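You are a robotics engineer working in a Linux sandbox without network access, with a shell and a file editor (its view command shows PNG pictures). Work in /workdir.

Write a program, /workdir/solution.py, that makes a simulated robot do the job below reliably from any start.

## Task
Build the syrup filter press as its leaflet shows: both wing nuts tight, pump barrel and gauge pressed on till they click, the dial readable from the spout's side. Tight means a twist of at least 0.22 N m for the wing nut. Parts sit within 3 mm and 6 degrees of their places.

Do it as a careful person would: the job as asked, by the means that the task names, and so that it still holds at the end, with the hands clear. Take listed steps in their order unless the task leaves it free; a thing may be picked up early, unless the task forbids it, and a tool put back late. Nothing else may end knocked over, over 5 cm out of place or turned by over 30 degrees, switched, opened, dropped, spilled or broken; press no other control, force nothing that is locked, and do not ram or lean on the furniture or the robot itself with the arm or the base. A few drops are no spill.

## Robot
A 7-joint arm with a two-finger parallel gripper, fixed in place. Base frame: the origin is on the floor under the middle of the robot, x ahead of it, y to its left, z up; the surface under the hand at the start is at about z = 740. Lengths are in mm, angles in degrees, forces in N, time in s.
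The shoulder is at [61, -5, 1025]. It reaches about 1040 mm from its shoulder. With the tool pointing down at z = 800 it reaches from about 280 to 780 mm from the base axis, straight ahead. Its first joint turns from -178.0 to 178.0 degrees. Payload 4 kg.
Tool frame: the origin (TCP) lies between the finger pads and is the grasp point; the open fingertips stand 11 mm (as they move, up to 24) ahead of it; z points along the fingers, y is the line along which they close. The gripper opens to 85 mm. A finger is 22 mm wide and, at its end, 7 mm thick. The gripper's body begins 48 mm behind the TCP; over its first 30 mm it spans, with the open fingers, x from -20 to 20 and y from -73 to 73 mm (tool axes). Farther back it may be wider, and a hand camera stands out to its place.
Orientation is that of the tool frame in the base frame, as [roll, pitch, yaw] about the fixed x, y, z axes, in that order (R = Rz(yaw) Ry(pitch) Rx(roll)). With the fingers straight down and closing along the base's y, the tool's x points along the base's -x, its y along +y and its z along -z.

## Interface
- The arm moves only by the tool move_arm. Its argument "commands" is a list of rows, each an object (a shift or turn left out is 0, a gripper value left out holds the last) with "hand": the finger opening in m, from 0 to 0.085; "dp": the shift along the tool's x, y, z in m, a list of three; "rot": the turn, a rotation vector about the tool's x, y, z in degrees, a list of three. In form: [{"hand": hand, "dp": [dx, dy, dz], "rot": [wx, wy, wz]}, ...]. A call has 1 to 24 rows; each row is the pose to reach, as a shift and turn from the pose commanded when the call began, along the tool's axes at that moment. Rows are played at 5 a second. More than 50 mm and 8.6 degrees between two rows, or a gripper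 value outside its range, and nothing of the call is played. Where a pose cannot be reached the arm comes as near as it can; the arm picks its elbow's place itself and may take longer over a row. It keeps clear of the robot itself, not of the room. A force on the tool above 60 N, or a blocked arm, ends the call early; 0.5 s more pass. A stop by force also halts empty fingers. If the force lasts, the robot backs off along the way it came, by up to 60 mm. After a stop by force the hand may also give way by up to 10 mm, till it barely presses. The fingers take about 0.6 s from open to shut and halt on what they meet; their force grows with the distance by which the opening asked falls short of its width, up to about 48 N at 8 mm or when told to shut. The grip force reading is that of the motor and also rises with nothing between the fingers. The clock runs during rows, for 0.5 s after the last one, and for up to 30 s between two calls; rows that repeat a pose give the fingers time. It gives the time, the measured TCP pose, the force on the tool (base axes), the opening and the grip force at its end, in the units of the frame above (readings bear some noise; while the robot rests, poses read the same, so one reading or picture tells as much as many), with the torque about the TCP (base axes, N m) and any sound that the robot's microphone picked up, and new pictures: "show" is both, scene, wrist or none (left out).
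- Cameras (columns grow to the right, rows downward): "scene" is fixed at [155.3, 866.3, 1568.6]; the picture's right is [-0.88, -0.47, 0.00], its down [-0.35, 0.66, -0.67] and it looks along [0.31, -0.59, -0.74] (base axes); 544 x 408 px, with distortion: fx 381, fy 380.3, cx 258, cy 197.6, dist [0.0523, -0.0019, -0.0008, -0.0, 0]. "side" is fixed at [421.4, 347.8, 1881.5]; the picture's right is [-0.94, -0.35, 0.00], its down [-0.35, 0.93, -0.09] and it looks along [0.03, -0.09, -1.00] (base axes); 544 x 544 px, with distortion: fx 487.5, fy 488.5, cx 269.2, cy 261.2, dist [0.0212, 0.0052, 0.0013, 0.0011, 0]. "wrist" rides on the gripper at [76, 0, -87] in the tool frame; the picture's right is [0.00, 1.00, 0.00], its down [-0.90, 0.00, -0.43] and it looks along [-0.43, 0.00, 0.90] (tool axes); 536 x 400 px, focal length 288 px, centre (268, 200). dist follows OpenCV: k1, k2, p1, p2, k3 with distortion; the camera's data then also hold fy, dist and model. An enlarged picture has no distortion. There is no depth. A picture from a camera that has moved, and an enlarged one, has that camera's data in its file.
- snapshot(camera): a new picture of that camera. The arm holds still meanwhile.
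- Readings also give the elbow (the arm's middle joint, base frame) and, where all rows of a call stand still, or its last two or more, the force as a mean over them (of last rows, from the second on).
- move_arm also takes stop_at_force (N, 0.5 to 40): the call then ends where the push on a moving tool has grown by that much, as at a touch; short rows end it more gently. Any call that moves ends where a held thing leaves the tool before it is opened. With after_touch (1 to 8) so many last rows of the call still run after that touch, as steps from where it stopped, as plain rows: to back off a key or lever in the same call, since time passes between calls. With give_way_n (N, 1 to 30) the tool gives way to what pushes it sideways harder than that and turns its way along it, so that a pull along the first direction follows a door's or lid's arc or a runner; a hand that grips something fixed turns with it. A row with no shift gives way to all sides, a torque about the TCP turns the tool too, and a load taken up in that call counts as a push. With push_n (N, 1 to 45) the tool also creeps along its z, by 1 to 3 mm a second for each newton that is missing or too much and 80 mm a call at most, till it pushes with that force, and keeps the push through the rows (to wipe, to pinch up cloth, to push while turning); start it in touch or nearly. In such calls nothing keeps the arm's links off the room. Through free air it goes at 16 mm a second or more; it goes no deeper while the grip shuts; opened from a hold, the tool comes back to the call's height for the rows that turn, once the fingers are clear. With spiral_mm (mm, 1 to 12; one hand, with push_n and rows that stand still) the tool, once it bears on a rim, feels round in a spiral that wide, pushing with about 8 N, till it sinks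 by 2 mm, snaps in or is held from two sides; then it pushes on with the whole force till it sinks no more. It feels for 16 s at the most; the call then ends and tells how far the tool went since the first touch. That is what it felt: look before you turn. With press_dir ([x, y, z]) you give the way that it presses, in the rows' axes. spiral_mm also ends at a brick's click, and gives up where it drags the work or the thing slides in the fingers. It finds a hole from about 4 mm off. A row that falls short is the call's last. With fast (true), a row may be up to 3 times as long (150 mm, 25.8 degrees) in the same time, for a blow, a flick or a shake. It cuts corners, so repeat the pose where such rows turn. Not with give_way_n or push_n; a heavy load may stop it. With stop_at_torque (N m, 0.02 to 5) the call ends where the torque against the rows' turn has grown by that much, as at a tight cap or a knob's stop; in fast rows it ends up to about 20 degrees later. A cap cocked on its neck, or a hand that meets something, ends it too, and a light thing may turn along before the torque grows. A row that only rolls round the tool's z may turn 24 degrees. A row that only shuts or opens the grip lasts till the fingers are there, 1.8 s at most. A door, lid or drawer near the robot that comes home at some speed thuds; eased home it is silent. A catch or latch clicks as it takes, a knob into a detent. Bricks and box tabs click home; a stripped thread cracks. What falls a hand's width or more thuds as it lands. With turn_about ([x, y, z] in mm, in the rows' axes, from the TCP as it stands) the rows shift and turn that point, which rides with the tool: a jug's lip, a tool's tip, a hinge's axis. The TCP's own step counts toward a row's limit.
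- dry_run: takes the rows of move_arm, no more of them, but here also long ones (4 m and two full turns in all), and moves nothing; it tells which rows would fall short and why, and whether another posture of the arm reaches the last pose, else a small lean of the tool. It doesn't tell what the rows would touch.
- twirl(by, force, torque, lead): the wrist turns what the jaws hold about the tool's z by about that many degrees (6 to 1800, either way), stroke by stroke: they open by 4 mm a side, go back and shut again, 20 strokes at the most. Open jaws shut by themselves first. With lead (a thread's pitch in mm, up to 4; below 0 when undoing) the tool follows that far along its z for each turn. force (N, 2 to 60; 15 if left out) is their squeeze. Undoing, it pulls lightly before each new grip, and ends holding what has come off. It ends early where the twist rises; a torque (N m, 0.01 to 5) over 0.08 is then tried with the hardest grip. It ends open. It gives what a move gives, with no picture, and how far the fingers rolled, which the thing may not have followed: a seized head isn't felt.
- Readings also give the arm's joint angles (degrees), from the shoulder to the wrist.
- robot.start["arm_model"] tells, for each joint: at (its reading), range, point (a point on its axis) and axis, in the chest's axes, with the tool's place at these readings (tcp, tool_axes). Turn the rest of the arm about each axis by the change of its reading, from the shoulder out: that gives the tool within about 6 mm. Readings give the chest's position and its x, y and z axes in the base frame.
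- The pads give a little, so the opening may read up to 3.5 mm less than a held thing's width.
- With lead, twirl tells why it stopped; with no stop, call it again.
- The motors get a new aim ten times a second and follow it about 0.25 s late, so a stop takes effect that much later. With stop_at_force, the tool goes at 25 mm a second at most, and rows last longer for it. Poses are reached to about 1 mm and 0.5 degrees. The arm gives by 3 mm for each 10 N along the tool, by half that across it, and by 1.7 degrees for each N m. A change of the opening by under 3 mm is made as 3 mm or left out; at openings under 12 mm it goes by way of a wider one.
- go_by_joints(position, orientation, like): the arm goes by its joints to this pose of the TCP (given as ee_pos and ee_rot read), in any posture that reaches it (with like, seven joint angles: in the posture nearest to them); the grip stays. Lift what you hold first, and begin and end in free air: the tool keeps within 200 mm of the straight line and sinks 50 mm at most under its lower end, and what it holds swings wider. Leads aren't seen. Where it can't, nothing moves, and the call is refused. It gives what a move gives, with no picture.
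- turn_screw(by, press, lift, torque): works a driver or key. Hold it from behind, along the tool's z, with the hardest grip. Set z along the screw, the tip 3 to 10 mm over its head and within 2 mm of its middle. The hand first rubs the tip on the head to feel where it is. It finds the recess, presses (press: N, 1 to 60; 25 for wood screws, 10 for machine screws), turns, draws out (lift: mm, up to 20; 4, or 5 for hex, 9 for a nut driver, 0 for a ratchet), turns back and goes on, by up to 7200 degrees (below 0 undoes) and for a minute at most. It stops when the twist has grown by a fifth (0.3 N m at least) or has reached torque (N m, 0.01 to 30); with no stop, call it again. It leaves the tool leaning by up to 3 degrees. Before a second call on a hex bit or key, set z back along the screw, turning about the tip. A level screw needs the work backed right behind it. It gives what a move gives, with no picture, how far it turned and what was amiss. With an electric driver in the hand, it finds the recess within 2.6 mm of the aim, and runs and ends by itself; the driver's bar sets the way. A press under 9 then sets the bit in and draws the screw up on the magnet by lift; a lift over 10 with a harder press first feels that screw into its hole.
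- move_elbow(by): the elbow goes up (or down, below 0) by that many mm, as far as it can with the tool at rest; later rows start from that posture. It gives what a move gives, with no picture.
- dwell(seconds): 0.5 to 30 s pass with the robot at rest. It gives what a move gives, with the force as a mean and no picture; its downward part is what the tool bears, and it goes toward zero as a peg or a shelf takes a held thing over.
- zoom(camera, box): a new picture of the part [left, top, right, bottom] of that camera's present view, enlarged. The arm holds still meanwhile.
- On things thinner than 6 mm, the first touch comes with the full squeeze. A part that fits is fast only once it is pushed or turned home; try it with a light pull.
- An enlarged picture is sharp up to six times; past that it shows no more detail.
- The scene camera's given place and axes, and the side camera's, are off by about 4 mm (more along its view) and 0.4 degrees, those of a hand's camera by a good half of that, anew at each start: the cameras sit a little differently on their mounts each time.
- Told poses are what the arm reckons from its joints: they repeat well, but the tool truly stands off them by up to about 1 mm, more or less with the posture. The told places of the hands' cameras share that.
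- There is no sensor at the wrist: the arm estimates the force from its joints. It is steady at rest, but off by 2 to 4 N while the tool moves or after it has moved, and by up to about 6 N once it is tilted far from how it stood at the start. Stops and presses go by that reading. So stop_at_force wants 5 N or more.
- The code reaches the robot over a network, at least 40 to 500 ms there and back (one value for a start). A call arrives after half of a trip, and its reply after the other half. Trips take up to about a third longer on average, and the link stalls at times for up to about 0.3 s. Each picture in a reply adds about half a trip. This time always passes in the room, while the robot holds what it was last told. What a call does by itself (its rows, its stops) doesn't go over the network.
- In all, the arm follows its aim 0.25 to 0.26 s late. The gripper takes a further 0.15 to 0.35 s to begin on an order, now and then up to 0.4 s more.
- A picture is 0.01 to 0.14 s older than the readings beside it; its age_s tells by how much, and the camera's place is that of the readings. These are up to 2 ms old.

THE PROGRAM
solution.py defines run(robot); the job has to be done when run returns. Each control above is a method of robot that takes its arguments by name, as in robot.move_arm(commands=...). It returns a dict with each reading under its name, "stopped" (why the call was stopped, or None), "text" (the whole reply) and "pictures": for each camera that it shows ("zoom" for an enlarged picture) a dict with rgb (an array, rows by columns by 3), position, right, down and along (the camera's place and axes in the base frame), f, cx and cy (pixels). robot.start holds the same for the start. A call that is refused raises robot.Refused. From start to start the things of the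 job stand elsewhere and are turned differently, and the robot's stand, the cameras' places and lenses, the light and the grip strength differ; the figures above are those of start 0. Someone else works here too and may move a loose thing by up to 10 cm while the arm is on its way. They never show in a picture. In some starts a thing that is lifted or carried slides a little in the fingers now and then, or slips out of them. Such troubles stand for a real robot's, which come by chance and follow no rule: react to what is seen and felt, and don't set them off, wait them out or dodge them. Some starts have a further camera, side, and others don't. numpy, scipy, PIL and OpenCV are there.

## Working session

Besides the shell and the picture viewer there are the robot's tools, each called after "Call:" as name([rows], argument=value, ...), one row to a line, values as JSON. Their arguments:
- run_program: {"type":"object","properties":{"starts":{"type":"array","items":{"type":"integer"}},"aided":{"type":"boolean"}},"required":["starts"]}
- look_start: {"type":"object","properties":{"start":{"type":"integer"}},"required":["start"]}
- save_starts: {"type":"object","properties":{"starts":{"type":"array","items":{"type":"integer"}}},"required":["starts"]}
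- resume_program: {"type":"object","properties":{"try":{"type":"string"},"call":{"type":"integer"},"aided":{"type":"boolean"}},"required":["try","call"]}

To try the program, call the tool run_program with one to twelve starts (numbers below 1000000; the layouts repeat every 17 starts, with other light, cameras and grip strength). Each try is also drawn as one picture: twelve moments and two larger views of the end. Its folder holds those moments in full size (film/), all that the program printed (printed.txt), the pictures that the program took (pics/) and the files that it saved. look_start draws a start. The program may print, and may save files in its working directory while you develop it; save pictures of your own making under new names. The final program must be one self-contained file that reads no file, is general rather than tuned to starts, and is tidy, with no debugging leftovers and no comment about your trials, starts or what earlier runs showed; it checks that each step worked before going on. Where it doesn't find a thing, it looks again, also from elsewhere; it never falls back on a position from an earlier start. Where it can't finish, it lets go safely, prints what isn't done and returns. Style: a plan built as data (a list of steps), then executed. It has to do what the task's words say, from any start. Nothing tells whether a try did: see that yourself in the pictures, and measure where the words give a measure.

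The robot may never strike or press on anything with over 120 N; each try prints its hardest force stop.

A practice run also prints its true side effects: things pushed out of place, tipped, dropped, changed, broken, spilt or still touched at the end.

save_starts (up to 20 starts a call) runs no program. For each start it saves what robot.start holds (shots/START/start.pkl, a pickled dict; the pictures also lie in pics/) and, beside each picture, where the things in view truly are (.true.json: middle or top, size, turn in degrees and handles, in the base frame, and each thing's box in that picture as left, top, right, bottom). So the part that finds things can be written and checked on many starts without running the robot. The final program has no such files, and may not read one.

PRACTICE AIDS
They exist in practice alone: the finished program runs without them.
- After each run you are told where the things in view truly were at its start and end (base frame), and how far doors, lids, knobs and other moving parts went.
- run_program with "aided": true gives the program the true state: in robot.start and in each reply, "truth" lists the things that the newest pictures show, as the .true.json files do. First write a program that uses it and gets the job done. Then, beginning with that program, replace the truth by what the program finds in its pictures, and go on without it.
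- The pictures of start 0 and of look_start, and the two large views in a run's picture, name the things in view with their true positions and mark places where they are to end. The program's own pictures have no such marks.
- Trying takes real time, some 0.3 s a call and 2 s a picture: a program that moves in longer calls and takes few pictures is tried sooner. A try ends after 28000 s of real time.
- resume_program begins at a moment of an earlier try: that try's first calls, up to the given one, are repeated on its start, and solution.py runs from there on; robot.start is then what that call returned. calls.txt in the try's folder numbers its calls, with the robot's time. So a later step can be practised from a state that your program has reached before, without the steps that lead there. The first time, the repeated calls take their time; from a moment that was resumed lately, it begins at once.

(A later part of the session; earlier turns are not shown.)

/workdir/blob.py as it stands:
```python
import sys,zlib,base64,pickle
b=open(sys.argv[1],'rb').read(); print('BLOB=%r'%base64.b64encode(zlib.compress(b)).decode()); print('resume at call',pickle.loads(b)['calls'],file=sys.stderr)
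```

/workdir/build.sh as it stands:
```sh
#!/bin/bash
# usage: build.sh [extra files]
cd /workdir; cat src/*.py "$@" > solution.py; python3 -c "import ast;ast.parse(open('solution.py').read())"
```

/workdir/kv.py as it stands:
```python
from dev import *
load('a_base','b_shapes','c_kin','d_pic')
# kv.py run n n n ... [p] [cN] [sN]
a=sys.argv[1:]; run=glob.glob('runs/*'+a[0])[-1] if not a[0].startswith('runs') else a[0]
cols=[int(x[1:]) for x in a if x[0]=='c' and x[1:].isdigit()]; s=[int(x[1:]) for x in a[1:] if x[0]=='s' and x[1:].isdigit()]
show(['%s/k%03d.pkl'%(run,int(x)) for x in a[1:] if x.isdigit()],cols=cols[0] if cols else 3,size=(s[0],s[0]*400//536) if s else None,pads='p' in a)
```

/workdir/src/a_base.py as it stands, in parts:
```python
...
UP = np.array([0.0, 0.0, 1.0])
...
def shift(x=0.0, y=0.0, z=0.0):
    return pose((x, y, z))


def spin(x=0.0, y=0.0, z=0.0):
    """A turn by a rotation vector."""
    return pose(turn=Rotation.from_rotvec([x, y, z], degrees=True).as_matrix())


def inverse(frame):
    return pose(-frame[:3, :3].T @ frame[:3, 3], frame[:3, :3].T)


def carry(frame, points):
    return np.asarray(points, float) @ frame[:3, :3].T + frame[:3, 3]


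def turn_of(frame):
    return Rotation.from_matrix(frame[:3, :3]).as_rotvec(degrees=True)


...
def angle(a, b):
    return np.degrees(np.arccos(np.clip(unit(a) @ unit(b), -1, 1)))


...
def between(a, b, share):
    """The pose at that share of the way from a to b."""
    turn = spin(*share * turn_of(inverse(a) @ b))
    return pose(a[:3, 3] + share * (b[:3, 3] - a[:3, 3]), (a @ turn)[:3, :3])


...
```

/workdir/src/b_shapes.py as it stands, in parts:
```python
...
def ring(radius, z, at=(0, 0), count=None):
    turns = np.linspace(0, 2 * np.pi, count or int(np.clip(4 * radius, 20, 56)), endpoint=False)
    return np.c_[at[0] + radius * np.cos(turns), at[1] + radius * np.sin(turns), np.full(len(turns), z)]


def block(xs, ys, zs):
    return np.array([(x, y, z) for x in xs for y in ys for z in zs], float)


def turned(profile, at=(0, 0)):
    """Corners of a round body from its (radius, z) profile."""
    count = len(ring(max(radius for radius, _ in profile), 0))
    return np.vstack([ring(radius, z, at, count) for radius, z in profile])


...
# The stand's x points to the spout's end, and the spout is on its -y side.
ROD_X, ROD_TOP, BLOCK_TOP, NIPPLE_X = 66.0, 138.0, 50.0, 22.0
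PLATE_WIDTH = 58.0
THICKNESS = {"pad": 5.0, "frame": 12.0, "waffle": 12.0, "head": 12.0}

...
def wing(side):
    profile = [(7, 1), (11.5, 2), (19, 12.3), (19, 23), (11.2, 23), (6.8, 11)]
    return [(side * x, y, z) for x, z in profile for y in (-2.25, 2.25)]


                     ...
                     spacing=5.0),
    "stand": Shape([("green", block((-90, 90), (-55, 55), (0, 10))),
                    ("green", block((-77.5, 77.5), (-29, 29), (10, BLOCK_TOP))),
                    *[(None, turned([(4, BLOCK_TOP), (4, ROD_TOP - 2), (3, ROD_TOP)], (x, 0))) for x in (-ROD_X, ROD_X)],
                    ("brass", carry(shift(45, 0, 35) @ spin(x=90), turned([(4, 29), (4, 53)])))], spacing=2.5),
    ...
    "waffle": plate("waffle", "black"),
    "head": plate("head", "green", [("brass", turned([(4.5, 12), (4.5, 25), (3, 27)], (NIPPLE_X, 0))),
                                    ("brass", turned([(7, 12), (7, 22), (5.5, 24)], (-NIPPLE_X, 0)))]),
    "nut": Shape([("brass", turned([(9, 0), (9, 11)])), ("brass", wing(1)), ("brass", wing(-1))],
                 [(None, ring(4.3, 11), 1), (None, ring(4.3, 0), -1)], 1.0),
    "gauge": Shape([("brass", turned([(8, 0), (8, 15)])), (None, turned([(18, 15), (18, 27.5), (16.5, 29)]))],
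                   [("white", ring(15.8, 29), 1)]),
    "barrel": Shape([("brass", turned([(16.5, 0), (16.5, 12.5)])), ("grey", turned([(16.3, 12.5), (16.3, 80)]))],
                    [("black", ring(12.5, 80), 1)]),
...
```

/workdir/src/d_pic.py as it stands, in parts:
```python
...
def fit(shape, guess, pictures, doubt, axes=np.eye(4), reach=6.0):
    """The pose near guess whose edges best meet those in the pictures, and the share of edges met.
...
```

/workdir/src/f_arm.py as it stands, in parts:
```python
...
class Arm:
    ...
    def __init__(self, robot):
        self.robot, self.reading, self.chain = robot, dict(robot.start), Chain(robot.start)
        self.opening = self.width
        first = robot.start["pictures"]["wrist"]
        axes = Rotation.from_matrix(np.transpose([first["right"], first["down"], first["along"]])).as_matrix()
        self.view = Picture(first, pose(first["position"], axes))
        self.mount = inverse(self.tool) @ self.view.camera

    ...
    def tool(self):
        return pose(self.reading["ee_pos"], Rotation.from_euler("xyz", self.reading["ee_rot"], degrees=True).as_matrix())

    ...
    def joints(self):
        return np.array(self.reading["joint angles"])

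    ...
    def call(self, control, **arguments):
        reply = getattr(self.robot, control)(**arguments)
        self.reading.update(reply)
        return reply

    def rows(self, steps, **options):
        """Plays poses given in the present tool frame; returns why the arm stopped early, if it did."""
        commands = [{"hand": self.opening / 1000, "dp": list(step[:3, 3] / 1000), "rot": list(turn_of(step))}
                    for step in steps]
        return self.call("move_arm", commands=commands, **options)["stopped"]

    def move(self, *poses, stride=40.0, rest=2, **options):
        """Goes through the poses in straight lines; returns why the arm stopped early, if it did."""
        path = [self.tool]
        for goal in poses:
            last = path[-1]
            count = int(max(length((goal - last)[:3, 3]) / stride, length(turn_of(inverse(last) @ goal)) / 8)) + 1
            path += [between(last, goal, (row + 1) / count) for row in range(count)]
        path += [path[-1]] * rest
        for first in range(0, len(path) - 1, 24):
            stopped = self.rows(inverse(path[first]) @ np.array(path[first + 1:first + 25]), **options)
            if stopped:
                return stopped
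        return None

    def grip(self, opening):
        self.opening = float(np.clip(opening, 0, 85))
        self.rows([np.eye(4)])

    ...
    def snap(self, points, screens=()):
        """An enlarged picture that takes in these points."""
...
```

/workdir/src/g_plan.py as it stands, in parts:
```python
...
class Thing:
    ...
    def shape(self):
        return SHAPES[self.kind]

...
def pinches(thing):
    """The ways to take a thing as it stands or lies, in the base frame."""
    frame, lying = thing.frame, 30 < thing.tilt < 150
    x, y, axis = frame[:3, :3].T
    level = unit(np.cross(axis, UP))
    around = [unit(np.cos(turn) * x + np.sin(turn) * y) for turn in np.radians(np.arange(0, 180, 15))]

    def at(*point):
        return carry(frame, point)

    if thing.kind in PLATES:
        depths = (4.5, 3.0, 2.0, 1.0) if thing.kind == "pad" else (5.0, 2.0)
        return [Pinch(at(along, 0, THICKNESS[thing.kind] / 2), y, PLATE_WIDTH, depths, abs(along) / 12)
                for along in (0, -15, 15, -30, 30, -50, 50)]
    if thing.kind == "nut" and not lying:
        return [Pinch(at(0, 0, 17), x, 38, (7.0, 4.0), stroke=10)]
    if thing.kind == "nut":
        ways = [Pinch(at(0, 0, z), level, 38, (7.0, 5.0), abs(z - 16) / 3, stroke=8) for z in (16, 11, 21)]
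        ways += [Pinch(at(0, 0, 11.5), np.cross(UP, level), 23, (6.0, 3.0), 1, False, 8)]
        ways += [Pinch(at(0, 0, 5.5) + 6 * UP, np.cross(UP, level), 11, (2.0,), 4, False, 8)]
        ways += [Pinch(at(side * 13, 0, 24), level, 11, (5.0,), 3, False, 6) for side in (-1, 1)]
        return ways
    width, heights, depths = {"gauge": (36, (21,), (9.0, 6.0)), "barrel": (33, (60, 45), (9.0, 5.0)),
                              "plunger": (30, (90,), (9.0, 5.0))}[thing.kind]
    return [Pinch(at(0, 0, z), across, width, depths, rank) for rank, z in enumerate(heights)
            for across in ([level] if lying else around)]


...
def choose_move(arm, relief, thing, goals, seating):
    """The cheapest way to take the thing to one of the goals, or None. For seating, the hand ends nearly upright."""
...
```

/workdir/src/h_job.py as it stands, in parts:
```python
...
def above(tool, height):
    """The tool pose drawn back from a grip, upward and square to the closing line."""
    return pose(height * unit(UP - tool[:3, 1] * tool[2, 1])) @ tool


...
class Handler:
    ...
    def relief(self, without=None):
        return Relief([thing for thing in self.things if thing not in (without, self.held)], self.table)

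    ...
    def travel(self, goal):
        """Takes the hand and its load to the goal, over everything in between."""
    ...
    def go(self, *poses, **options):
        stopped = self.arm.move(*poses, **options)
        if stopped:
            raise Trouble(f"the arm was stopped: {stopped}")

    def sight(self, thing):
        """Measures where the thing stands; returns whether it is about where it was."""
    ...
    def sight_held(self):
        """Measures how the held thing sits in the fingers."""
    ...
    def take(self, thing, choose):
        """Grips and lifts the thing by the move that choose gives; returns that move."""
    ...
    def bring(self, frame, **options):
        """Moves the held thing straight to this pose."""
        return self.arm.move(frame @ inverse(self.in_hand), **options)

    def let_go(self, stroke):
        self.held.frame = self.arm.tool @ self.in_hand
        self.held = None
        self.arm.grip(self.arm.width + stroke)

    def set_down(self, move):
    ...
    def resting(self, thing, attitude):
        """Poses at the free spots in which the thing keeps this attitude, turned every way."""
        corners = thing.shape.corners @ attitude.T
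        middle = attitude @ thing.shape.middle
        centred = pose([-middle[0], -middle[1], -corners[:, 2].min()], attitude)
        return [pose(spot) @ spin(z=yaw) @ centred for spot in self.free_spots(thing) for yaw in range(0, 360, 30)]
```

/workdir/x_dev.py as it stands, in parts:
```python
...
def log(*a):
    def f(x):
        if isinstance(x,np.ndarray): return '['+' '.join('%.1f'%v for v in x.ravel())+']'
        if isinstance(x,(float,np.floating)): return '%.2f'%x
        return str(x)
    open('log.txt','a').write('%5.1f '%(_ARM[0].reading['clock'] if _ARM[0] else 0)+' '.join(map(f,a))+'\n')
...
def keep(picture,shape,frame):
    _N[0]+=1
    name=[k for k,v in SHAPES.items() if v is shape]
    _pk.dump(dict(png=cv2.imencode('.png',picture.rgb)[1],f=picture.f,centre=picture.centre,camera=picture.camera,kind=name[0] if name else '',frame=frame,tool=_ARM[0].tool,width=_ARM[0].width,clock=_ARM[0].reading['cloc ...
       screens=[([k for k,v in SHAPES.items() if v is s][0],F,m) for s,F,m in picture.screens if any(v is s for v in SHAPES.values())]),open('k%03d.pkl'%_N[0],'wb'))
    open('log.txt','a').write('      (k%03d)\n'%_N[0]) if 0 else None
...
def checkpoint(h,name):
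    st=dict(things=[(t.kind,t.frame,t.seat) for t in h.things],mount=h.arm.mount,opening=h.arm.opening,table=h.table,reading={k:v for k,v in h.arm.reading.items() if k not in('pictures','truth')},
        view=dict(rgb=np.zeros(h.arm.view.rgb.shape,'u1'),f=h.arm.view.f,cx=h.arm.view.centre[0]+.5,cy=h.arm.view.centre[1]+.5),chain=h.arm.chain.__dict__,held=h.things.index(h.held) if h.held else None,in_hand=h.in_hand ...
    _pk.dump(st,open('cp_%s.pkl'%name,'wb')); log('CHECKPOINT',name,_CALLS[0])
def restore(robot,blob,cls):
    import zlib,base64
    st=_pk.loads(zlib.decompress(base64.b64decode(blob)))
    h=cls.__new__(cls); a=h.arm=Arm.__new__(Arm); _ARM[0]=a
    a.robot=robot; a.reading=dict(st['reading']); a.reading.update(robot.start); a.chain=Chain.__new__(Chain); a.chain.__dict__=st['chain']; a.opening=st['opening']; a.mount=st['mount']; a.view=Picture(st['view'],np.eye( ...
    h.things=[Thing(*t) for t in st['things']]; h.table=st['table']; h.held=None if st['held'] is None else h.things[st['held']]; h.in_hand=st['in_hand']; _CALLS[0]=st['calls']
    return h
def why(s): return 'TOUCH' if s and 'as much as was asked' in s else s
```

```bash
cd /workdir && python3 - <<'E'
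s=open('src/b_shapes.py').read()
s=s.replace("ROD_X, ROD_TOP, BLOCK_TOP, NIPPLE_X = 66.0, 138.0, 50.0, 22.0","ROD_X, ROD_TOP, BLOCK_TOP = 66.0, 138.0, 50.0\nGAUGE_X, PUMP_X = 23.0, -21.0")
s=s.replace('"waffle": 12.0, "head": 12.0}','"waffle": 12.0, "head": 14.0}')
s=s.replace('''turned([(4.5, 12), (4.5, 25), (3, 27)], (NIPPLE_X, 0))''','''turned([(3.85, 14), (3.85, 25), (2.8, 27)], (GAUGE_X, 0))''').replace('''turned([(7, 12), (7, 22), (5.5, 24)], (-NIPPLE_X, 0))''','''turned([(6.85, 14), (6.85, 24), (5.55, 26)], (PUMP_X, 0))''')
s=s.replace("block((-90, 90), (-55, 55), (0, 10))","block((-89.7, 89.7), (-54.8, 54.8), (0, 10))").replace("block((-77.5, 77.5), (-29, 29), (10, BLOCK_TOP))","block((-77.5, 77.5), (-28.5, 28.5), (10, BLOCK_TOP))")
s=s.replace("(4, ROD_TOP - 2), (3, ROD_TOP)","(4, ROD_TOP - 1.5), (3, ROD_TOP)")
s=s.replace("(16.5, 29)]","(16, 29)]").replace("ring(15.8, 29)","ring(15.9, 29)")
s=s.replace("turned([(16.5, 0), (16.5, 12.5)])","turned([(16.9, 0), (16.9, 12.5)])").replace("turned([(16.3, 12.5), (16.3, 80)])","turned([(16.4, 12.5), (16.4, 80)])")
s=s.replace("(19, 12.3), (19, 23), (11.2, 23), (6.8, 11)","(19, 12.1), (19, 23), (11.2, 23), (6.5, 11)").replace("ring(4.3, 11), 1), (None, ring(4.3, 0)","ring(4.4, 11), 1), (None, ring(4.4, 0)")
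open('src/b_shapes.py','w').write(s)
s=open('src/f_arm.py').read()
s=s.replace('''        self.opening = self.width
''','''        self.opening, self.aim = self.width, self.tool
''')
s=s.replace('''        self.reading.update(reply)
        return reply
''','''        self.reading.update(reply)
        if control != "zoom":
            self.aim = self.tool
        return reply
''')
s=s.replace('''        """Goes through the poses in straight lines; returns why the arm stopped early, if it did."""
        path = [self.tool]
''','''        """Goes through the poses in straight lines; returns why the arm stopped early, if it did.

        Half of what the last move missed by is made up for.
        """
        path = [between(self.aim, self.tool, 0.5)]
''')
s=s.replace('''                return stopped
        return None
''','''                return stopped
        self.aim = path[-1]
        return None
''')
open('src/f_arm.py','w').write(s)
s=open('x_dev.py').read()
s=s.replace("a.mount=st['mount'];","a.mount=st['mount']; a.aim=a.tool;")
open('x_dev.py','w').write(s)
E
cat > e6.py <<'E'
TABLE=740.
PARTS=("pad","frame","waffle","head","nut","gauge","barrel","plunger","stand")
def run(robot):
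    h=restore(robot,BLOB,Handler); arm=h.arm
    stand=[t for t in h.things if t.kind=='stand'][0]
    t=[t for t in h.things if t.kind=='nut' and t.tilt<30][0]
    move=h.take(t,lambda:choose_move(arm,h.relief(t),t,[stand.frame@shift(66,0,ROD_TOP)@spin(z=y) for y in range(0,360,30)],True))
    top=inverse(stand.frame)@move.goal
    def at(hh): return stand.frame@shift(z=hh)@top
    def where(): e=inverse(at(0))@arm.tool@h.in_hand; return np.r_[e[:3,3],turn_of(e)]
    h.travel(at(30)@inverse(h.in_hand)); h.sight(stand); h.sight_held()
    for hh in (12,4): h.bring(at(hh),stride=5); log('over',where())
    s=h.bring(at(-20),stride=2,stop_at_force=5); log('enter',why(s),where(),arm.force)
    checkpoint(h,'nut_on')
    keep(arm.snap(carry(arm.tool@h.in_hand,t.shape.corners)),t.shape,arm.tool@h.in_hand)
    log(arm.joints)
    for by in (360,720,1800):
        r=arm.call('twirl',by=by,force=15,torque=0.3,lead=1.25); log('twirl',where(),arm.joints,r['text'],[k for k in r]); 
        keep(arm.snap(carry(arm.tool@h.in_hand,t.shape.corners)),t.shape,arm.tool@h.in_hand)
E
python3 blob.py runs/009_start5/cp_stack.pkl > blob_.py; ./build.sh x_dev.py blob_.py e6.py
```

```text
resume at call 230
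```

Call:
resume_program(try="009_start5", call=230, aided=true)

```text
start 5: the program ran to its end; ended at 497 s after 26 calls; force stops 0; side effects: none; picture: runs/010_start5/film.png
truly, at the start (base frame, mm): filter press stand middle [369.0, 394.0, 809.0], turned -136.0 degrees; filter pad middle [33.0, 664.0, 760.0], turned 40.0 degrees; open frame middle [418.0, 265.0, 764.0], turned 41.0 degrees; filter pad middle [90.0, 597.0, 760.0], turned 40.0 degrees; waffle plate middle [533.0, 132.0, 764.0], turned 41.0 degrees; filter pad middle [147.0, 529.0, 760.0], turned 40.0 degrees; open frame middle [576.0, -2.0, 758.0], turned -125.0 degrees; filter pad middle [204.0, 462.0, 760.0], turned 40.0 degrees; head plate middle [476.0, 199.0, 771.0], turned 41.0 degrees; pump plunger middle [682.0, 303.0, 792.0], turned -53.0 degrees; wing nut middle [227.0, 670.0, 755.0], turned 31.0 degrees; wing nut middle [289.0, 563.0, 757.0], turned -50.0 degrees; pump barrel middle [591.0, 275.0, 762.0], turned -141.0 degrees; pressure gauge middle [631.0, 122.0, 760.0], turned -179.0 degrees; filter pad tray middle [151.0, 590.0, 749.0], turned -50.0 degrees; filter press leaflet middle [524.0, 621.0, 873.0], turned -53.0 degrees
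truly, at the end (base frame, mm): filter press stand middle [369.0, 394.0, 809.0], turned -137.0 degrees; filter pad middle [369.0, 395.0, 792.0], turned 44.0 degrees; open frame middle [368.0, 393.0, 801.0], turned 44.0 degrees; filter pad middle [368.0, 393.0, 809.0], turned 43.0 degrees; waffle plate middle [368.0, 394.0, 818.0], turned 44.0 degrees; filter pad middle [368.0, 394.0, 826.0], turned 44.0 degrees; open frame middle [369.0, 394.0, 835.0], turned -136.0 degrees; filter pad middle [369.0, 393.0, 843.0], turned 44.0 degrees; head plate middle [367.0, 393.0, 859.0], turned -136.0 degrees; pump plunger middle [682.0, 303.0, 792.0], turned -53.0 degrees; wing nut middle [227.0, 670.0, 755.0], turned 31.0 degrees; wing nut middle [321.0, 348.0, 874.0], turned -76.0 degrees; pump barrel middle [591.0, 275.0, 763.0], turned -141.0 degrees; pressure gauge middle [631.0, 122.0, 760.0], turned -179.0 degrees; press plate tray middle [536.0, 193.0, 750.0], turned -49.0 degrees; filter pad tray middle [151.0, 590.0, 749.0], turned -50.0 degrees
```

```bash
cd /workdir && cat runs/010_start5/log.txt | cut -c1-900; cat runs/010_start5/calls.txt | tail -8; python3 kv.py 010_start5 2 4 5 6 7 8 s360
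```

```text
326.0 sight nut 0.76 [-0.8 -0.0 -0.8] [-0.3 0.4 0.3]
327.7 sight nut 0.76 [-0.1 -0.6 -0.4] [-0.1 0.1 0.1]
332.2 at grip None [-0.0 -0.2 -0.3] [-0.7 0.1 3.0]
334.2 gripped 38.00 50.10 [-0.7 0.0 2.9]
341.5 sight stand 0.82 [0.2 -0.7 -0.1] [-0.1 -0.2 -0.1]
341.5 held nut 0.78 [-0.4 -0.3 0.1] [0.3 -0.7 0.3]
343.6 over [-0.5 0.2 11.8 -0.1 0.2 -0.2]
345.0 over [-0.4 -0.1 3.9 0.0 -0.2 0.3]
347.3 enter TOUCH [0.0 -0.3 -10.4 0.0 -0.2 0.3] [-1.2 -0.6 2.1]
347.3 CHECKPOINT nut_on 249
347.3 [54.6 25.6 0.5 102.5 1.7 51.0 -41.1]
371.8 twirl [0.2 1.7 -10.6 1.7 4.8 -179.5] [99.4 44.6 75.7 103.9 -45.5 68.4 -175.8] clock: 371.8
ee_pos: [320.0, 348.1, 900.1]
ee_rot: [-179.1, 1.7, -165.9]
contact_force: [-0.8, 0.1, 2.5]
mean force: [-0.85, -0.16, 1.74]
wrist_torque: [0.07, -0.18, 0.02]
width: 55.4
finger_force: 0.0
joint angles: [99.4, 44.6, 75.7, 103.9, -45.5, 68.4, -175.8]
elbow: [21.1, 296.9, 1320.1]
chest position: [-0.1, -0.2, 1024.8]
chest axes: [[1.0, 0.0, 0.0], [0.0, 1.0, 0.0], [0.0, 0.0, 1.0]]
fingers rolled: 360.0
strokes: 3 ['stopped', 'text', 'clock', 'ee_pos', 'ee_rot', 'contact_force', 'mean force', 'wrist_torque', 'width', 'finger_force', 'joint angles', 'elbow', 'chest position', 'chest axes', 'fingers rolled', 'strokes', 'truth', 'pictures']
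433.9 twirl [0.4 2.0 -14.2 1.9 4.1 -179.9] [99.0 45.1 75.4 103.8 -45.9 68.7 -175.6] clock: 433.9
ee_pos: [320.5, 348.1, 896.6]
ee_rot: [-179.0, 1.3, -166.2]
contact_force: [-1.7, 0.9, 1.7]
mean force: [-1.9, 0.95, 1.34]
wrist_torque: [-0.17, -0.25, -0.04]
width: 56.4
finger_force: 0.0
joint angles: [99.0, 45.1, 75.4, 103.8, -45.9, 68.7, -175.6]
elbow: [23.2, 299.9, 1318.1]
chest position: [-0.1, -0.2, 1024.8]
chest axes: [[1.0, 0.0, 0.0], [0.0, 1.0, 0.0], [0.0, 0.0, 1.0]]
fingers rolled: 720.0
strokes: 5 ['stopped', 'text', 'clock', 'ee_pos', 'ee_rot', 'contact_force', 'mean force', 'wrist_torque', 'width', 'finger_force', 'joint angles', 'elbow', 'chest position', 'chest axes', 'fingers rolled', 'strokes', 'truth', 'pictures']
496.9 twirl [-0.0 2.2 -16.8 1.2 3.8 -179.7] [98.4 44.8 74.5 104.1 -46.0 68.1 -175.3] clock: 496.9
ee_pos: [320.8, 348.3, 894.0]
ee_rot: [-179.4, 1.1, -166.0]
contact_force: [-2.2, 0.6, 0.6]
mean force: [-2.12, 0.6, 0.77]
wrist_torque: [-0.11, -0.36, 0.07]
width: 55.1
finger_force: 0.1
joint angles: [98.4, 44.8, 74.5, 104.1, -46.0, 68.1, -175.3]
elbow: [26.0, 298.9, 1319.3]
chest position: [-0.1, -0.2, 1024.8]
chest axes: [[1.0, 0.0, 0.0], [0.0, 1.0, 0.0], [0.0, 0.0, 1.0]]
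fingers rolled: 720.0
strokes: 5 ['stopped', 'text', 'clock', 'ee_pos', 'ee_rot', 'contact_force', 'mean force', 'wrist_torque', 'width', 'finger_force', 'joint angles', 'elbow', 'chest position', 'chest axes', 'fingers rolled', 'strokes', 'truth', 'pictures']
249 347.3 s move_arm
250 347.3 s zoom
251 371.8 s twirl
252 371.9 s zoom
253 433.9 s twirl
254 434.0 s zoom
255 496.9 s twirl
256 497.0 s zoom
```

View /workdir/v/m.png

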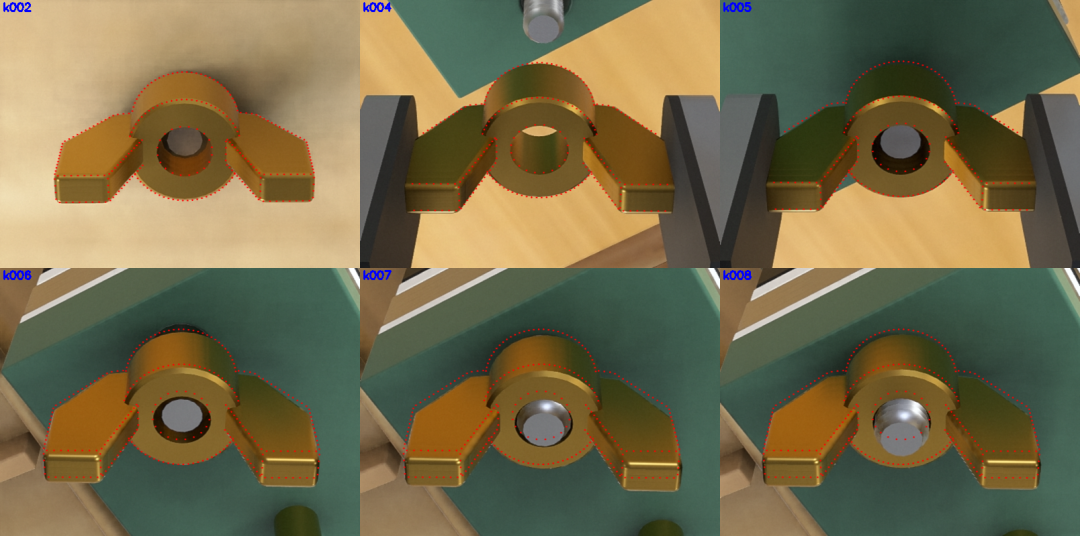

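```bash
cd /workdir && cat > e6.py <<'E'
TABLE=740.
PARTS=("pad","frame","waffle","head","nut","gauge","barrel","plunger","stand")
def tail(r): return r['text'].split('chest axes')[1].split('\n',1)[1:] , r['stopped']
def run(robot):
    h=restore(robot,BLOB,Handler); arm=h.arm
    stand=[t for t in h.things if t.kind=='stand'][0]; t=h.held
    def where(): e=inverse(stand.frame@shift(66,0,ROD_TOP))@arm.tool@h.in_hand; return np.r_[e[:3,3],turn_of(e)[2]]
    def roll(by,rate=24,dz=0,**k):
        n=int(np.ceil(abs(by)/rate)); return arm.rows([shift(z=dz*(i+1)/n)@spin(z=by*(i+1)/n) for i in range(n)],**k)
    roll(50); log('rolled',arm.joints,where(),np.array(arm.reading['wrist_torque']))
    arm.grip(48); roll(-180); log('back',arm.joints,where())
    for i in range(6):
        r=arm.call('twirl',by=1800,force=15,torque=0.35,lead=1.25); log('twirl',where(),arm.joints,tail(r),arm.force,arm.width)
        p=arm.snap(carry(arm.tool@h.in_hand,t.shape.corners)); F,q=fit(t.shape,arm.tool@h.in_hand,[p],[2,2,2,1,1,20],arm.tool); keep(p,t.shape,F); e=inverse(stand.frame@shift(66,0,ROD_TOP))@F; log(q,e[:3,3],turn_of(e))
        if r['stopped'] or r['fingers rolled']<300: break
    checkpoint(h,'nut_tight')
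    arm.grip(29)
    for i in range(14):
        roll(1.0); arm.rows([np.eye(4)]*3); log(arm.joints[6],np.array(arm.reading['wrist_torque'])*100,arm.width)
        if abs(arm.reading['wrist_torque'][2])>.4: break
    arm.grip(48); arm.rows([np.eye(4)]*3); log(arm.joints[6],np.array(arm.reading['wrist_torque'])*100)
E
python3 blob.py runs/010_start5/cp_nut_on.pkl > blob_.py; ./build.sh x_dev.py blob_.py e6.py
```

```text
resume at call 249
```

Call:
resume_program(try="010_start5", call=249, aided=true)

```text
start 5: the program ran to its end; ended at 550 s after 18 calls; force stops 0; side effects: none; picture: runs/011_start5/film.png
truly, at the start (base frame, mm): filter press stand middle [369.0, 394.0, 809.0], turned -136.0 degrees; filter pad middle [33.0, 664.0, 760.0], turned 40.0 degrees; open frame middle [418.0, 265.0, 764.0], turned 41.0 degrees; filter pad middle [90.0, 597.0, 760.0], turned 40.0 degrees; waffle plate middle [533.0, 132.0, 764.0], turned 41.0 degrees; filter pad middle [147.0, 529.0, 760.0], turned 40.0 degrees; open frame middle [576.0, -2.0, 758.0], turned -125.0 degrees; filter pad middle [204.0, 462.0, 760.0], turned 40.0 degrees; head plate middle [476.0, 199.0, 771.0], turned 41.0 degrees; pump plunger middle [682.0, 303.0, 792.0], turned -53.0 degrees; wing nut middle [227.0, 670.0, 755.0], turned 31.0 degrees; wing nut middle [289.0, 563.0, 757.0], turned -50.0 degrees; pump barrel middle [591.0, 275.0, 762.0], turned -141.0 degrees; pressure gauge middle [631.0, 122.0, 760.0], turned -179.0 degrees; filter pad tray middle [151.0, 590.0, 749.0], turned -50.0 degrees; filter press leaflet middle [524.0, 621.0, 873.0], turned -53.0 degrees
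truly, at the end (base frame, mm): filter press stand middle [369.0, 394.0, 809.0], turned -137.0 degrees; filter pad middle [369.0, 395.0, 792.0], turned 44.0 degrees; open frame middle [369.0, 393.0, 801.0], turned 44.0 degrees; filter pad middle [368.0, 393.0, 809.0], turned 43.0 degrees; waffle plate middle [368.0, 394.0, 818.0], turned 44.0 degrees; filter pad middle [369.0, 394.0, 826.0], turned 44.0 degrees; open frame middle [369.0, 394.0, 835.0], turned -136.0 degrees; filter pad middle [369.0, 393.0, 843.0], turned 44.0 degrees; head plate middle [367.0, 393.0, 859.0], turned -136.0 degrees; pump plunger middle [682.0, 303.0, 792.0], turned -53.0 degrees; wing nut middle [227.0, 670.0, 755.0], turned 31.0 degrees; wing nut middle [321.0, 348.0, 873.0], turned -110.0 degrees; pump barrel middle [591.0, 275.0, 763.0], turned -141.0 degrees; pressure gauge middle [631.0, 122.0, 760.0], turned -179.0 degrees; press plate tray middle [536.0, 193.0, 750.0], turned -49.0 degrees; filter pad tray middle [151.0, 590.0, 749.0], turned -50.0 degrees
```

```bash
cd /workdir && cat runs/011_start5/log.txt | cut -c1-500
```

```text
348.5 rolled [83.4 30.0 42.7 103.3 -22.9 55.0 -67.6] [-0.8 -1.2 -10.5 10.1] [-0.5 -0.1 0.1]
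353.6 back [10.5 60.4 -89.3 101.3 62.8 84.5 33.5] [-0.3 0.4 -9.6 -170.0]
425.7 twirl [-1.9 1.2 -14.2 -119.6] [98.9 45.1 75.4 103.7 -45.9 68.8 -175.5] (['fingers rolled: 1030.0\nstrokes: 6'], None) [-0.3 0.4 2.6] 56.40
425.7 0.78 [-2.1 1.2 -13.7] [-0.1 2.1 -120.9]
488.0 twirl [-2.4 1.3 -17.0 -119.2] [98.5 44.9 74.6 104.0 -46.0 68.0 -174.9] (['fingers rolled: 720.0\nstrokes: 5'], None) [-2.2 0.4 0.1] 55.10
488.0 0.75 [-2.2 1.0 -16.1] [-0.3 2.1 -120.0]
539.8 twirl [-0.8 -0.1 -17.6 29.2] [74.2 28.2 28.7 103.3 -14.7 51.9 -56.5] (['fingers rolled: 373.0\nstrokes: 5\nstopped: the twist at the wrist rose to the torque asked for'], 'the twist at the wrist rose to the torque asked for') [-0.3 0.2 2.2] 55.40
539.8 0.74 [-0.2 -1.2 -17.5] [-0.4 -0.0 29.1]
539.8 CHECKPOINT nut_tight 258
543.6 -57.10 [16.0 -15.0 19.0] 38.00
545.6 -57.80 [5.0 -31.0 40.0] 38.00
547.6 -58.60 [5.0 -18.0 41.0] 38.00
549.9 -59.00 [-10.0 -21.0 11.0]
```

```bash
cd /workdir && cat > e6.py <<'E'
TABLE=740.
PARTS=("pad","frame","waffle","head","nut","gauge","barrel","plunger","stand")
def tail(r): return r['text'].split('chest axes')[1].split('\n',1)[1:] , r['stopped']
def run(robot):
    h=restore(robot,BLOB,Handler); arm=h.arm
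    stand=[t for t in h.things if t.kind=='stand'][0]; t=h.held
    def roll(by,rate=24,dz=0,**k):
        n=int(np.ceil(abs(by)/rate)); return arm.rows([shift(z=dz*(i+1)/n)@spin(z=by*(i+1)/n) for i in range(n)]+[shift(z=dz)@spin(z=by)]*2,**k)
    arm.grip(29); o=[]
    for i in range(12):
        roll(6,2); o.append(arm.reading['wrist_torque'][2])
        if abs(o[-1])>1.6: break
    log('torques',np.array(o)*100,[ (x['name'][:6],x['yaw']) for x in arm.reading.get('truth',[]) if 'nut' in x['name'] or 'stand' in x['name']])
    h.let_go(10); h.go(above(arm.tool,70)); h.sight(stand)
    for k,x,z in(('gauge',GAUGE_X,120),('barrel',PUMP_X,120),('plunger',PUMP_X,132)):
        t=[t for t in h.things if t.kind==k][0]; log('=====',k)
        if k=='barrel':
            def choose(): return choose_move(arm,h.relief(t),t,goals,False)
            goals=h.resting(t,np.eye(3)); move=h.take(t,choose); log('lean',angle(arm.tool[:3,2],-UP),move.goal[:3,3]); h.set_down(move)
        move=h.take(t,lambda:choose_move(arm,h.relief(t),t,[stand.frame@shift(x,0,z+(75 if k=='plunger' else 15))@spin(z=y) for y in ([0] if k=='gauge' else range(0,360,30))],True))
        seat=inverse(stand.frame)@move.goal; seat[2,3]=z
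        def at(hh): return stand.frame@shift(z=hh)@seat
        def where(): e=inverse(at(0))@arm.tool@h.in_hand; return np.r_[e[:3,3],turn_of(e)]
        e0=70 if k=='plunger' else 14
        h.travel(at(e0+25)@inverse(h.in_hand)); h.sight(stand); h.sight_held()
        head=[t for t in h.things if t.kind=='head'][0]; h.sight(head); d=inverse(stand.frame)@head.frame; log('head',d[:3,3],turn_of(d)); seat[:2,3]=carry(d,[x,0,0])[:2]
        for hh in (12,4): h.bring(at(e0+hh),stride=5); log('over',where())
        s=h.bring(at(-5),stride=2 if k!='plunger' else 4,stop_at_force=6); log('enter',why(s),where(),arm.force)
        checkpoint(h,k)
        for f in (10,20,30,40,45):
            r=arm.call('move_arm',commands=[dict(hand=arm.opening/1000)]*8,push_n=f); log('push',f,where(),arm.force,tail(r)); 
            if k=='plunger' and f==20 or 'click' in r['text']: break
        h.sight_held(); log(where())
        h.let_go(12); t.seat=seat; h.go(above(arm.tool,60)); h.sight(t); d=inverse(stand.frame)@t.frame; log('end',d[:3,3],turn_of(d))
E
python3 blob.py runs/011_start5/cp_nut_tight.pkl > blob_.py; sed -i 's/"barrel": (33,/"barrel": (32.8,/' src/g_plan.py; sed -i 's/(32.8,/(33,/' src/g_plan.py; ./build.sh x_dev.py blob_.py e6.py
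```

```text
resume at call 258
```

Call:
resume_program(try="011_start5", call=258, aided=true)

```text
start 5: the program crashed; ended at 657 s after 77 calls; force stops 0; side effects: none; picture: runs/012_start5/film.png
truly, at the start (base frame, mm): filter press stand middle [369.0, 394.0, 809.0], turned -136.0 degrees; filter pad middle [33.0, 664.0, 760.0], turned 40.0 degrees; open frame middle [418.0, 265.0, 764.0], turned 41.0 degrees; filter pad middle [90.0, 597.0, 760.0], turned 40.0 degrees; waffle plate middle [533.0, 132.0, 764.0], turned 41.0 degrees; filter pad middle [147.0, 529.0, 760.0], turned 40.0 degrees; open frame middle [576.0, -2.0, 758.0], turned -125.0 degrees; filter pad middle [204.0, 462.0, 760.0], turned 40.0 degrees; head plate middle [476.0, 199.0, 771.0], turned 41.0 degrees; pump plunger middle [682.0, 303.0, 792.0], turned -53.0 degrees; wing nut middle [227.0, 670.0, 755.0], turned 31.0 degrees; wing nut middle [289.0, 563.0, 757.0], turned -50.0 degrees; pump barrel middle [591.0, 275.0, 762.0], turned -141.0 degrees; pressure gauge middle [631.0, 122.0, 760.0], turned -179.0 degrees; filter pad tray middle [151.0, 590.0, 749.0], turned -50.0 degrees; filter press leaflet middle [524.0, 621.0, 873.0], turned -53.0 degrees
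truly, at the end (base frame, mm): filter press stand middle [369.0, 394.0, 809.0], turned -137.0 degrees; filter pad middle [369.0, 395.0, 792.0], turned 44.0 degrees; open frame middle [369.0, 393.0, 801.0], turned 44.0 degrees; filter pad middle [368.0, 393.0, 809.0], turned 43.0 degrees; waffle plate middle [368.0, 394.0, 818.0], turned 44.0 degrees; filter pad middle [369.0, 394.0, 826.0], turned 44.0 degrees; open frame middle [369.0, 394.0, 835.0], turned -136.0 degrees; filter pad middle [369.0, 393.0, 843.0], turned 44.0 degrees; head plate middle [368.0, 393.0, 859.0], turned -136.0 degrees; pump plunger middle [682.0, 303.0, 792.0], turned -53.0 degrees; wing nut middle [227.0, 670.0, 755.0], turned 31.0 degrees; wing nut middle [321.0, 348.0, 873.0], turned -136.0 degrees; pump barrel middle [460.0, 366.0, 769.0], turned -111.0 degrees; pressure gauge middle [351.0, 377.0, 876.0], turned -136.0 degrees; press plate tray middle [536.0, 193.0, 750.0], turned -49.0 degrees; filter press leaflet middle [524.0, 621.0, 873.0], turned -53.0 degrees
Traceback (most recent call last):
  File "solution.py", line 957, in run
    h.travel(at(e0+25)@inverse(h.in_hand)); h.sight(stand); h.sight_held()
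    ~~~~~~~~^^^^^^^^^^^^^^^^^^^^^^^^^^^^^^
  File "solution.py", line 781, in travel
    self.go(lifted, rest=0)
    ~~~~~~~^^^^^^^^^^^^^^^^
  File "solution.py", line 789, in go
    raise Trouble(f"the arm was stopped: {stopped}")
<run_path>.Trouble: the arm was stopped: stopped in row 3: the held thing left the tool; the commanded pose is now the measured one
```

```bash
cd /workdir && cat runs/012_start5/log.txt | cut -c1-300
```

```text
563.7 torques [30.0 36.0 24.0 29.0 39.0 19.0 -9.0 -4.0 -18.0 -34.0 -32.0 -5.0] [('filter', -137.0), ('wing n', 31.0), ('wing n', -136.0)]
566.8 sight stand 0.76 [0.8 1.3 0.3] [0.2 -0.1 0.0]
566.8 ===== gauge
574.5 sight gauge 0.84 [0.5 -0.3 0.3] [0.0 -0.2 -0.1]
576.4 sight gauge 0.84 [0.0 0.3 -0.0] [-0.1 0.1 -0.0]
581.0 at grip None [0.1 -0.1 -0.4] [-1.3 0.2 2.2]
582.9 gripped 36.00 50.10 [-2.7 1.1 3.2]
589.9 sight stand 0.82 [-0.4 -0.3 0.2] [-0.1 0.1 0.2]
589.9 held gauge 0.91 [-0.1 -0.2 -0.1] [-0.0 -0.4 -0.0]
589.9 sight head 0.79 [0.6 0.6 -0.9] [0.3 -0.9 0.3]
589.9 head [1.3 -0.5 106.2] [0.1 -0.5 0.5]
592.0 over [0.6 -0.2 26.9 -0.4 0.0 0.1]
593.4 over [0.5 0.7 18.3 0.1 -0.1 0.1]
596.2 enter TOUCH [-0.3 -0.2 3.0 0.1 -0.1 0.1] [-2.8 0.4 2.2]
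596.2 CHECKPOINT gauge 295
598.4 push 10 [-0.8 -0.4 2.8 -0.0 -0.1 0.1] [-4.4 -1.8 10.8] ([], None)
600.5 push 20 [-1.0 -0.4 2.7 -0.1 0.2 0.1] [-6.2 -2.6 19.5] ([], None)
602.7 push 30 [-0.9 -0.7 0.6 -0.1 0.3 0.1] [-7.4 -4.8 28.6] (['heard: snap'], None)
604.9 push 40 [-2.4 -2.0 -10.9 -0.2 0.4 0.1] [-8.1 -3.1 40.3] ([], None)
607.1 push 45 [-2.4 -2.0 -10.9 -0.2 0.4 0.2] [-8.8 -3.9 44.1] ([], None)
607.1 held gauge 0.43 [-1.9 -0.4 -1.8] [0.3 5.2 -0.0]
607.1 [-4.0 -3.1 -9.1 3.7 -3.0 0.2]
610.4 sight gauge 0.33 [0.4 -2.1 0.0] [0.1 -0.2 0.3]
610.4 end [20.3 -3.4 110.9] [3.7 -3.0 0.2]
610.4 ===== barrel
617.2 sight barrel 0.58 [0.6 0.3 -0.9] [0.4 0.1 -0.0]
619.0 sight barrel 0.60 [-0.0 0.1 0.4] [-0.2 -0.1 0.1]
623.5 at grip None [-0.0 0.6 0.2] [-1.6 0.3 0.2]
624.7 gripped 32.70 42.50 [0.2 0.4 2.9]
626.3 lean 39.80 [513.0 358.0 740.0]
634.3 held barrel 0.78 [-0.1 0.1 0.2] [-0.3 0.1 0.4]
637.2 down stopped in row 4: the force on the tool changed by as much as was asked; the commanded pose now lies on the row's line, as far along as the tool got [0.6 -0.0 6.7] [-0.5 -0.3 2.3]
645.6 sight barrel 0.55 [0.7 0.5 2.0] [-0.1 -0.1 -0.3]
647.5 sight barrel 0.59 [-0.1 -0.3 1.6] [0.2 0.0 -0.1]
652.0 at grip None [-0.0 -0.5 0.2] [-0.7 -0.9 1.2]
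653.8 gripped 32.70 50.10 [-0.5 -0.9 1.0]
```

```bash
cd /workdir && sed -i "s/if 'sound' in r.get('text','').lower() or .*/if 'heard' in r.get('text',''): log('   HEARD',r.get('heard'))/" x_dev.py && ls runs/012_start5/k* | wc -l; tail -12 runs/012_start5/calls.txt | tr '\n' ';'; python3 kv.py 012_start5 1 3 7 8 10 11 12 13 c4 s335
```

```text
13
324 641.3 s move_arm;325 644.5 s go_by_joints;326 645.6 s move_arm;327 645.7 s zoom;328 647.5 s move_arm;329 647.6 s zoom;330 649.1 s move_arm;331 650.5 s move_arm;332 652.0 s move_arm;333 653.8 s move_arm;334 655.4 s move_arm;335 656.7 s move_arm;
```

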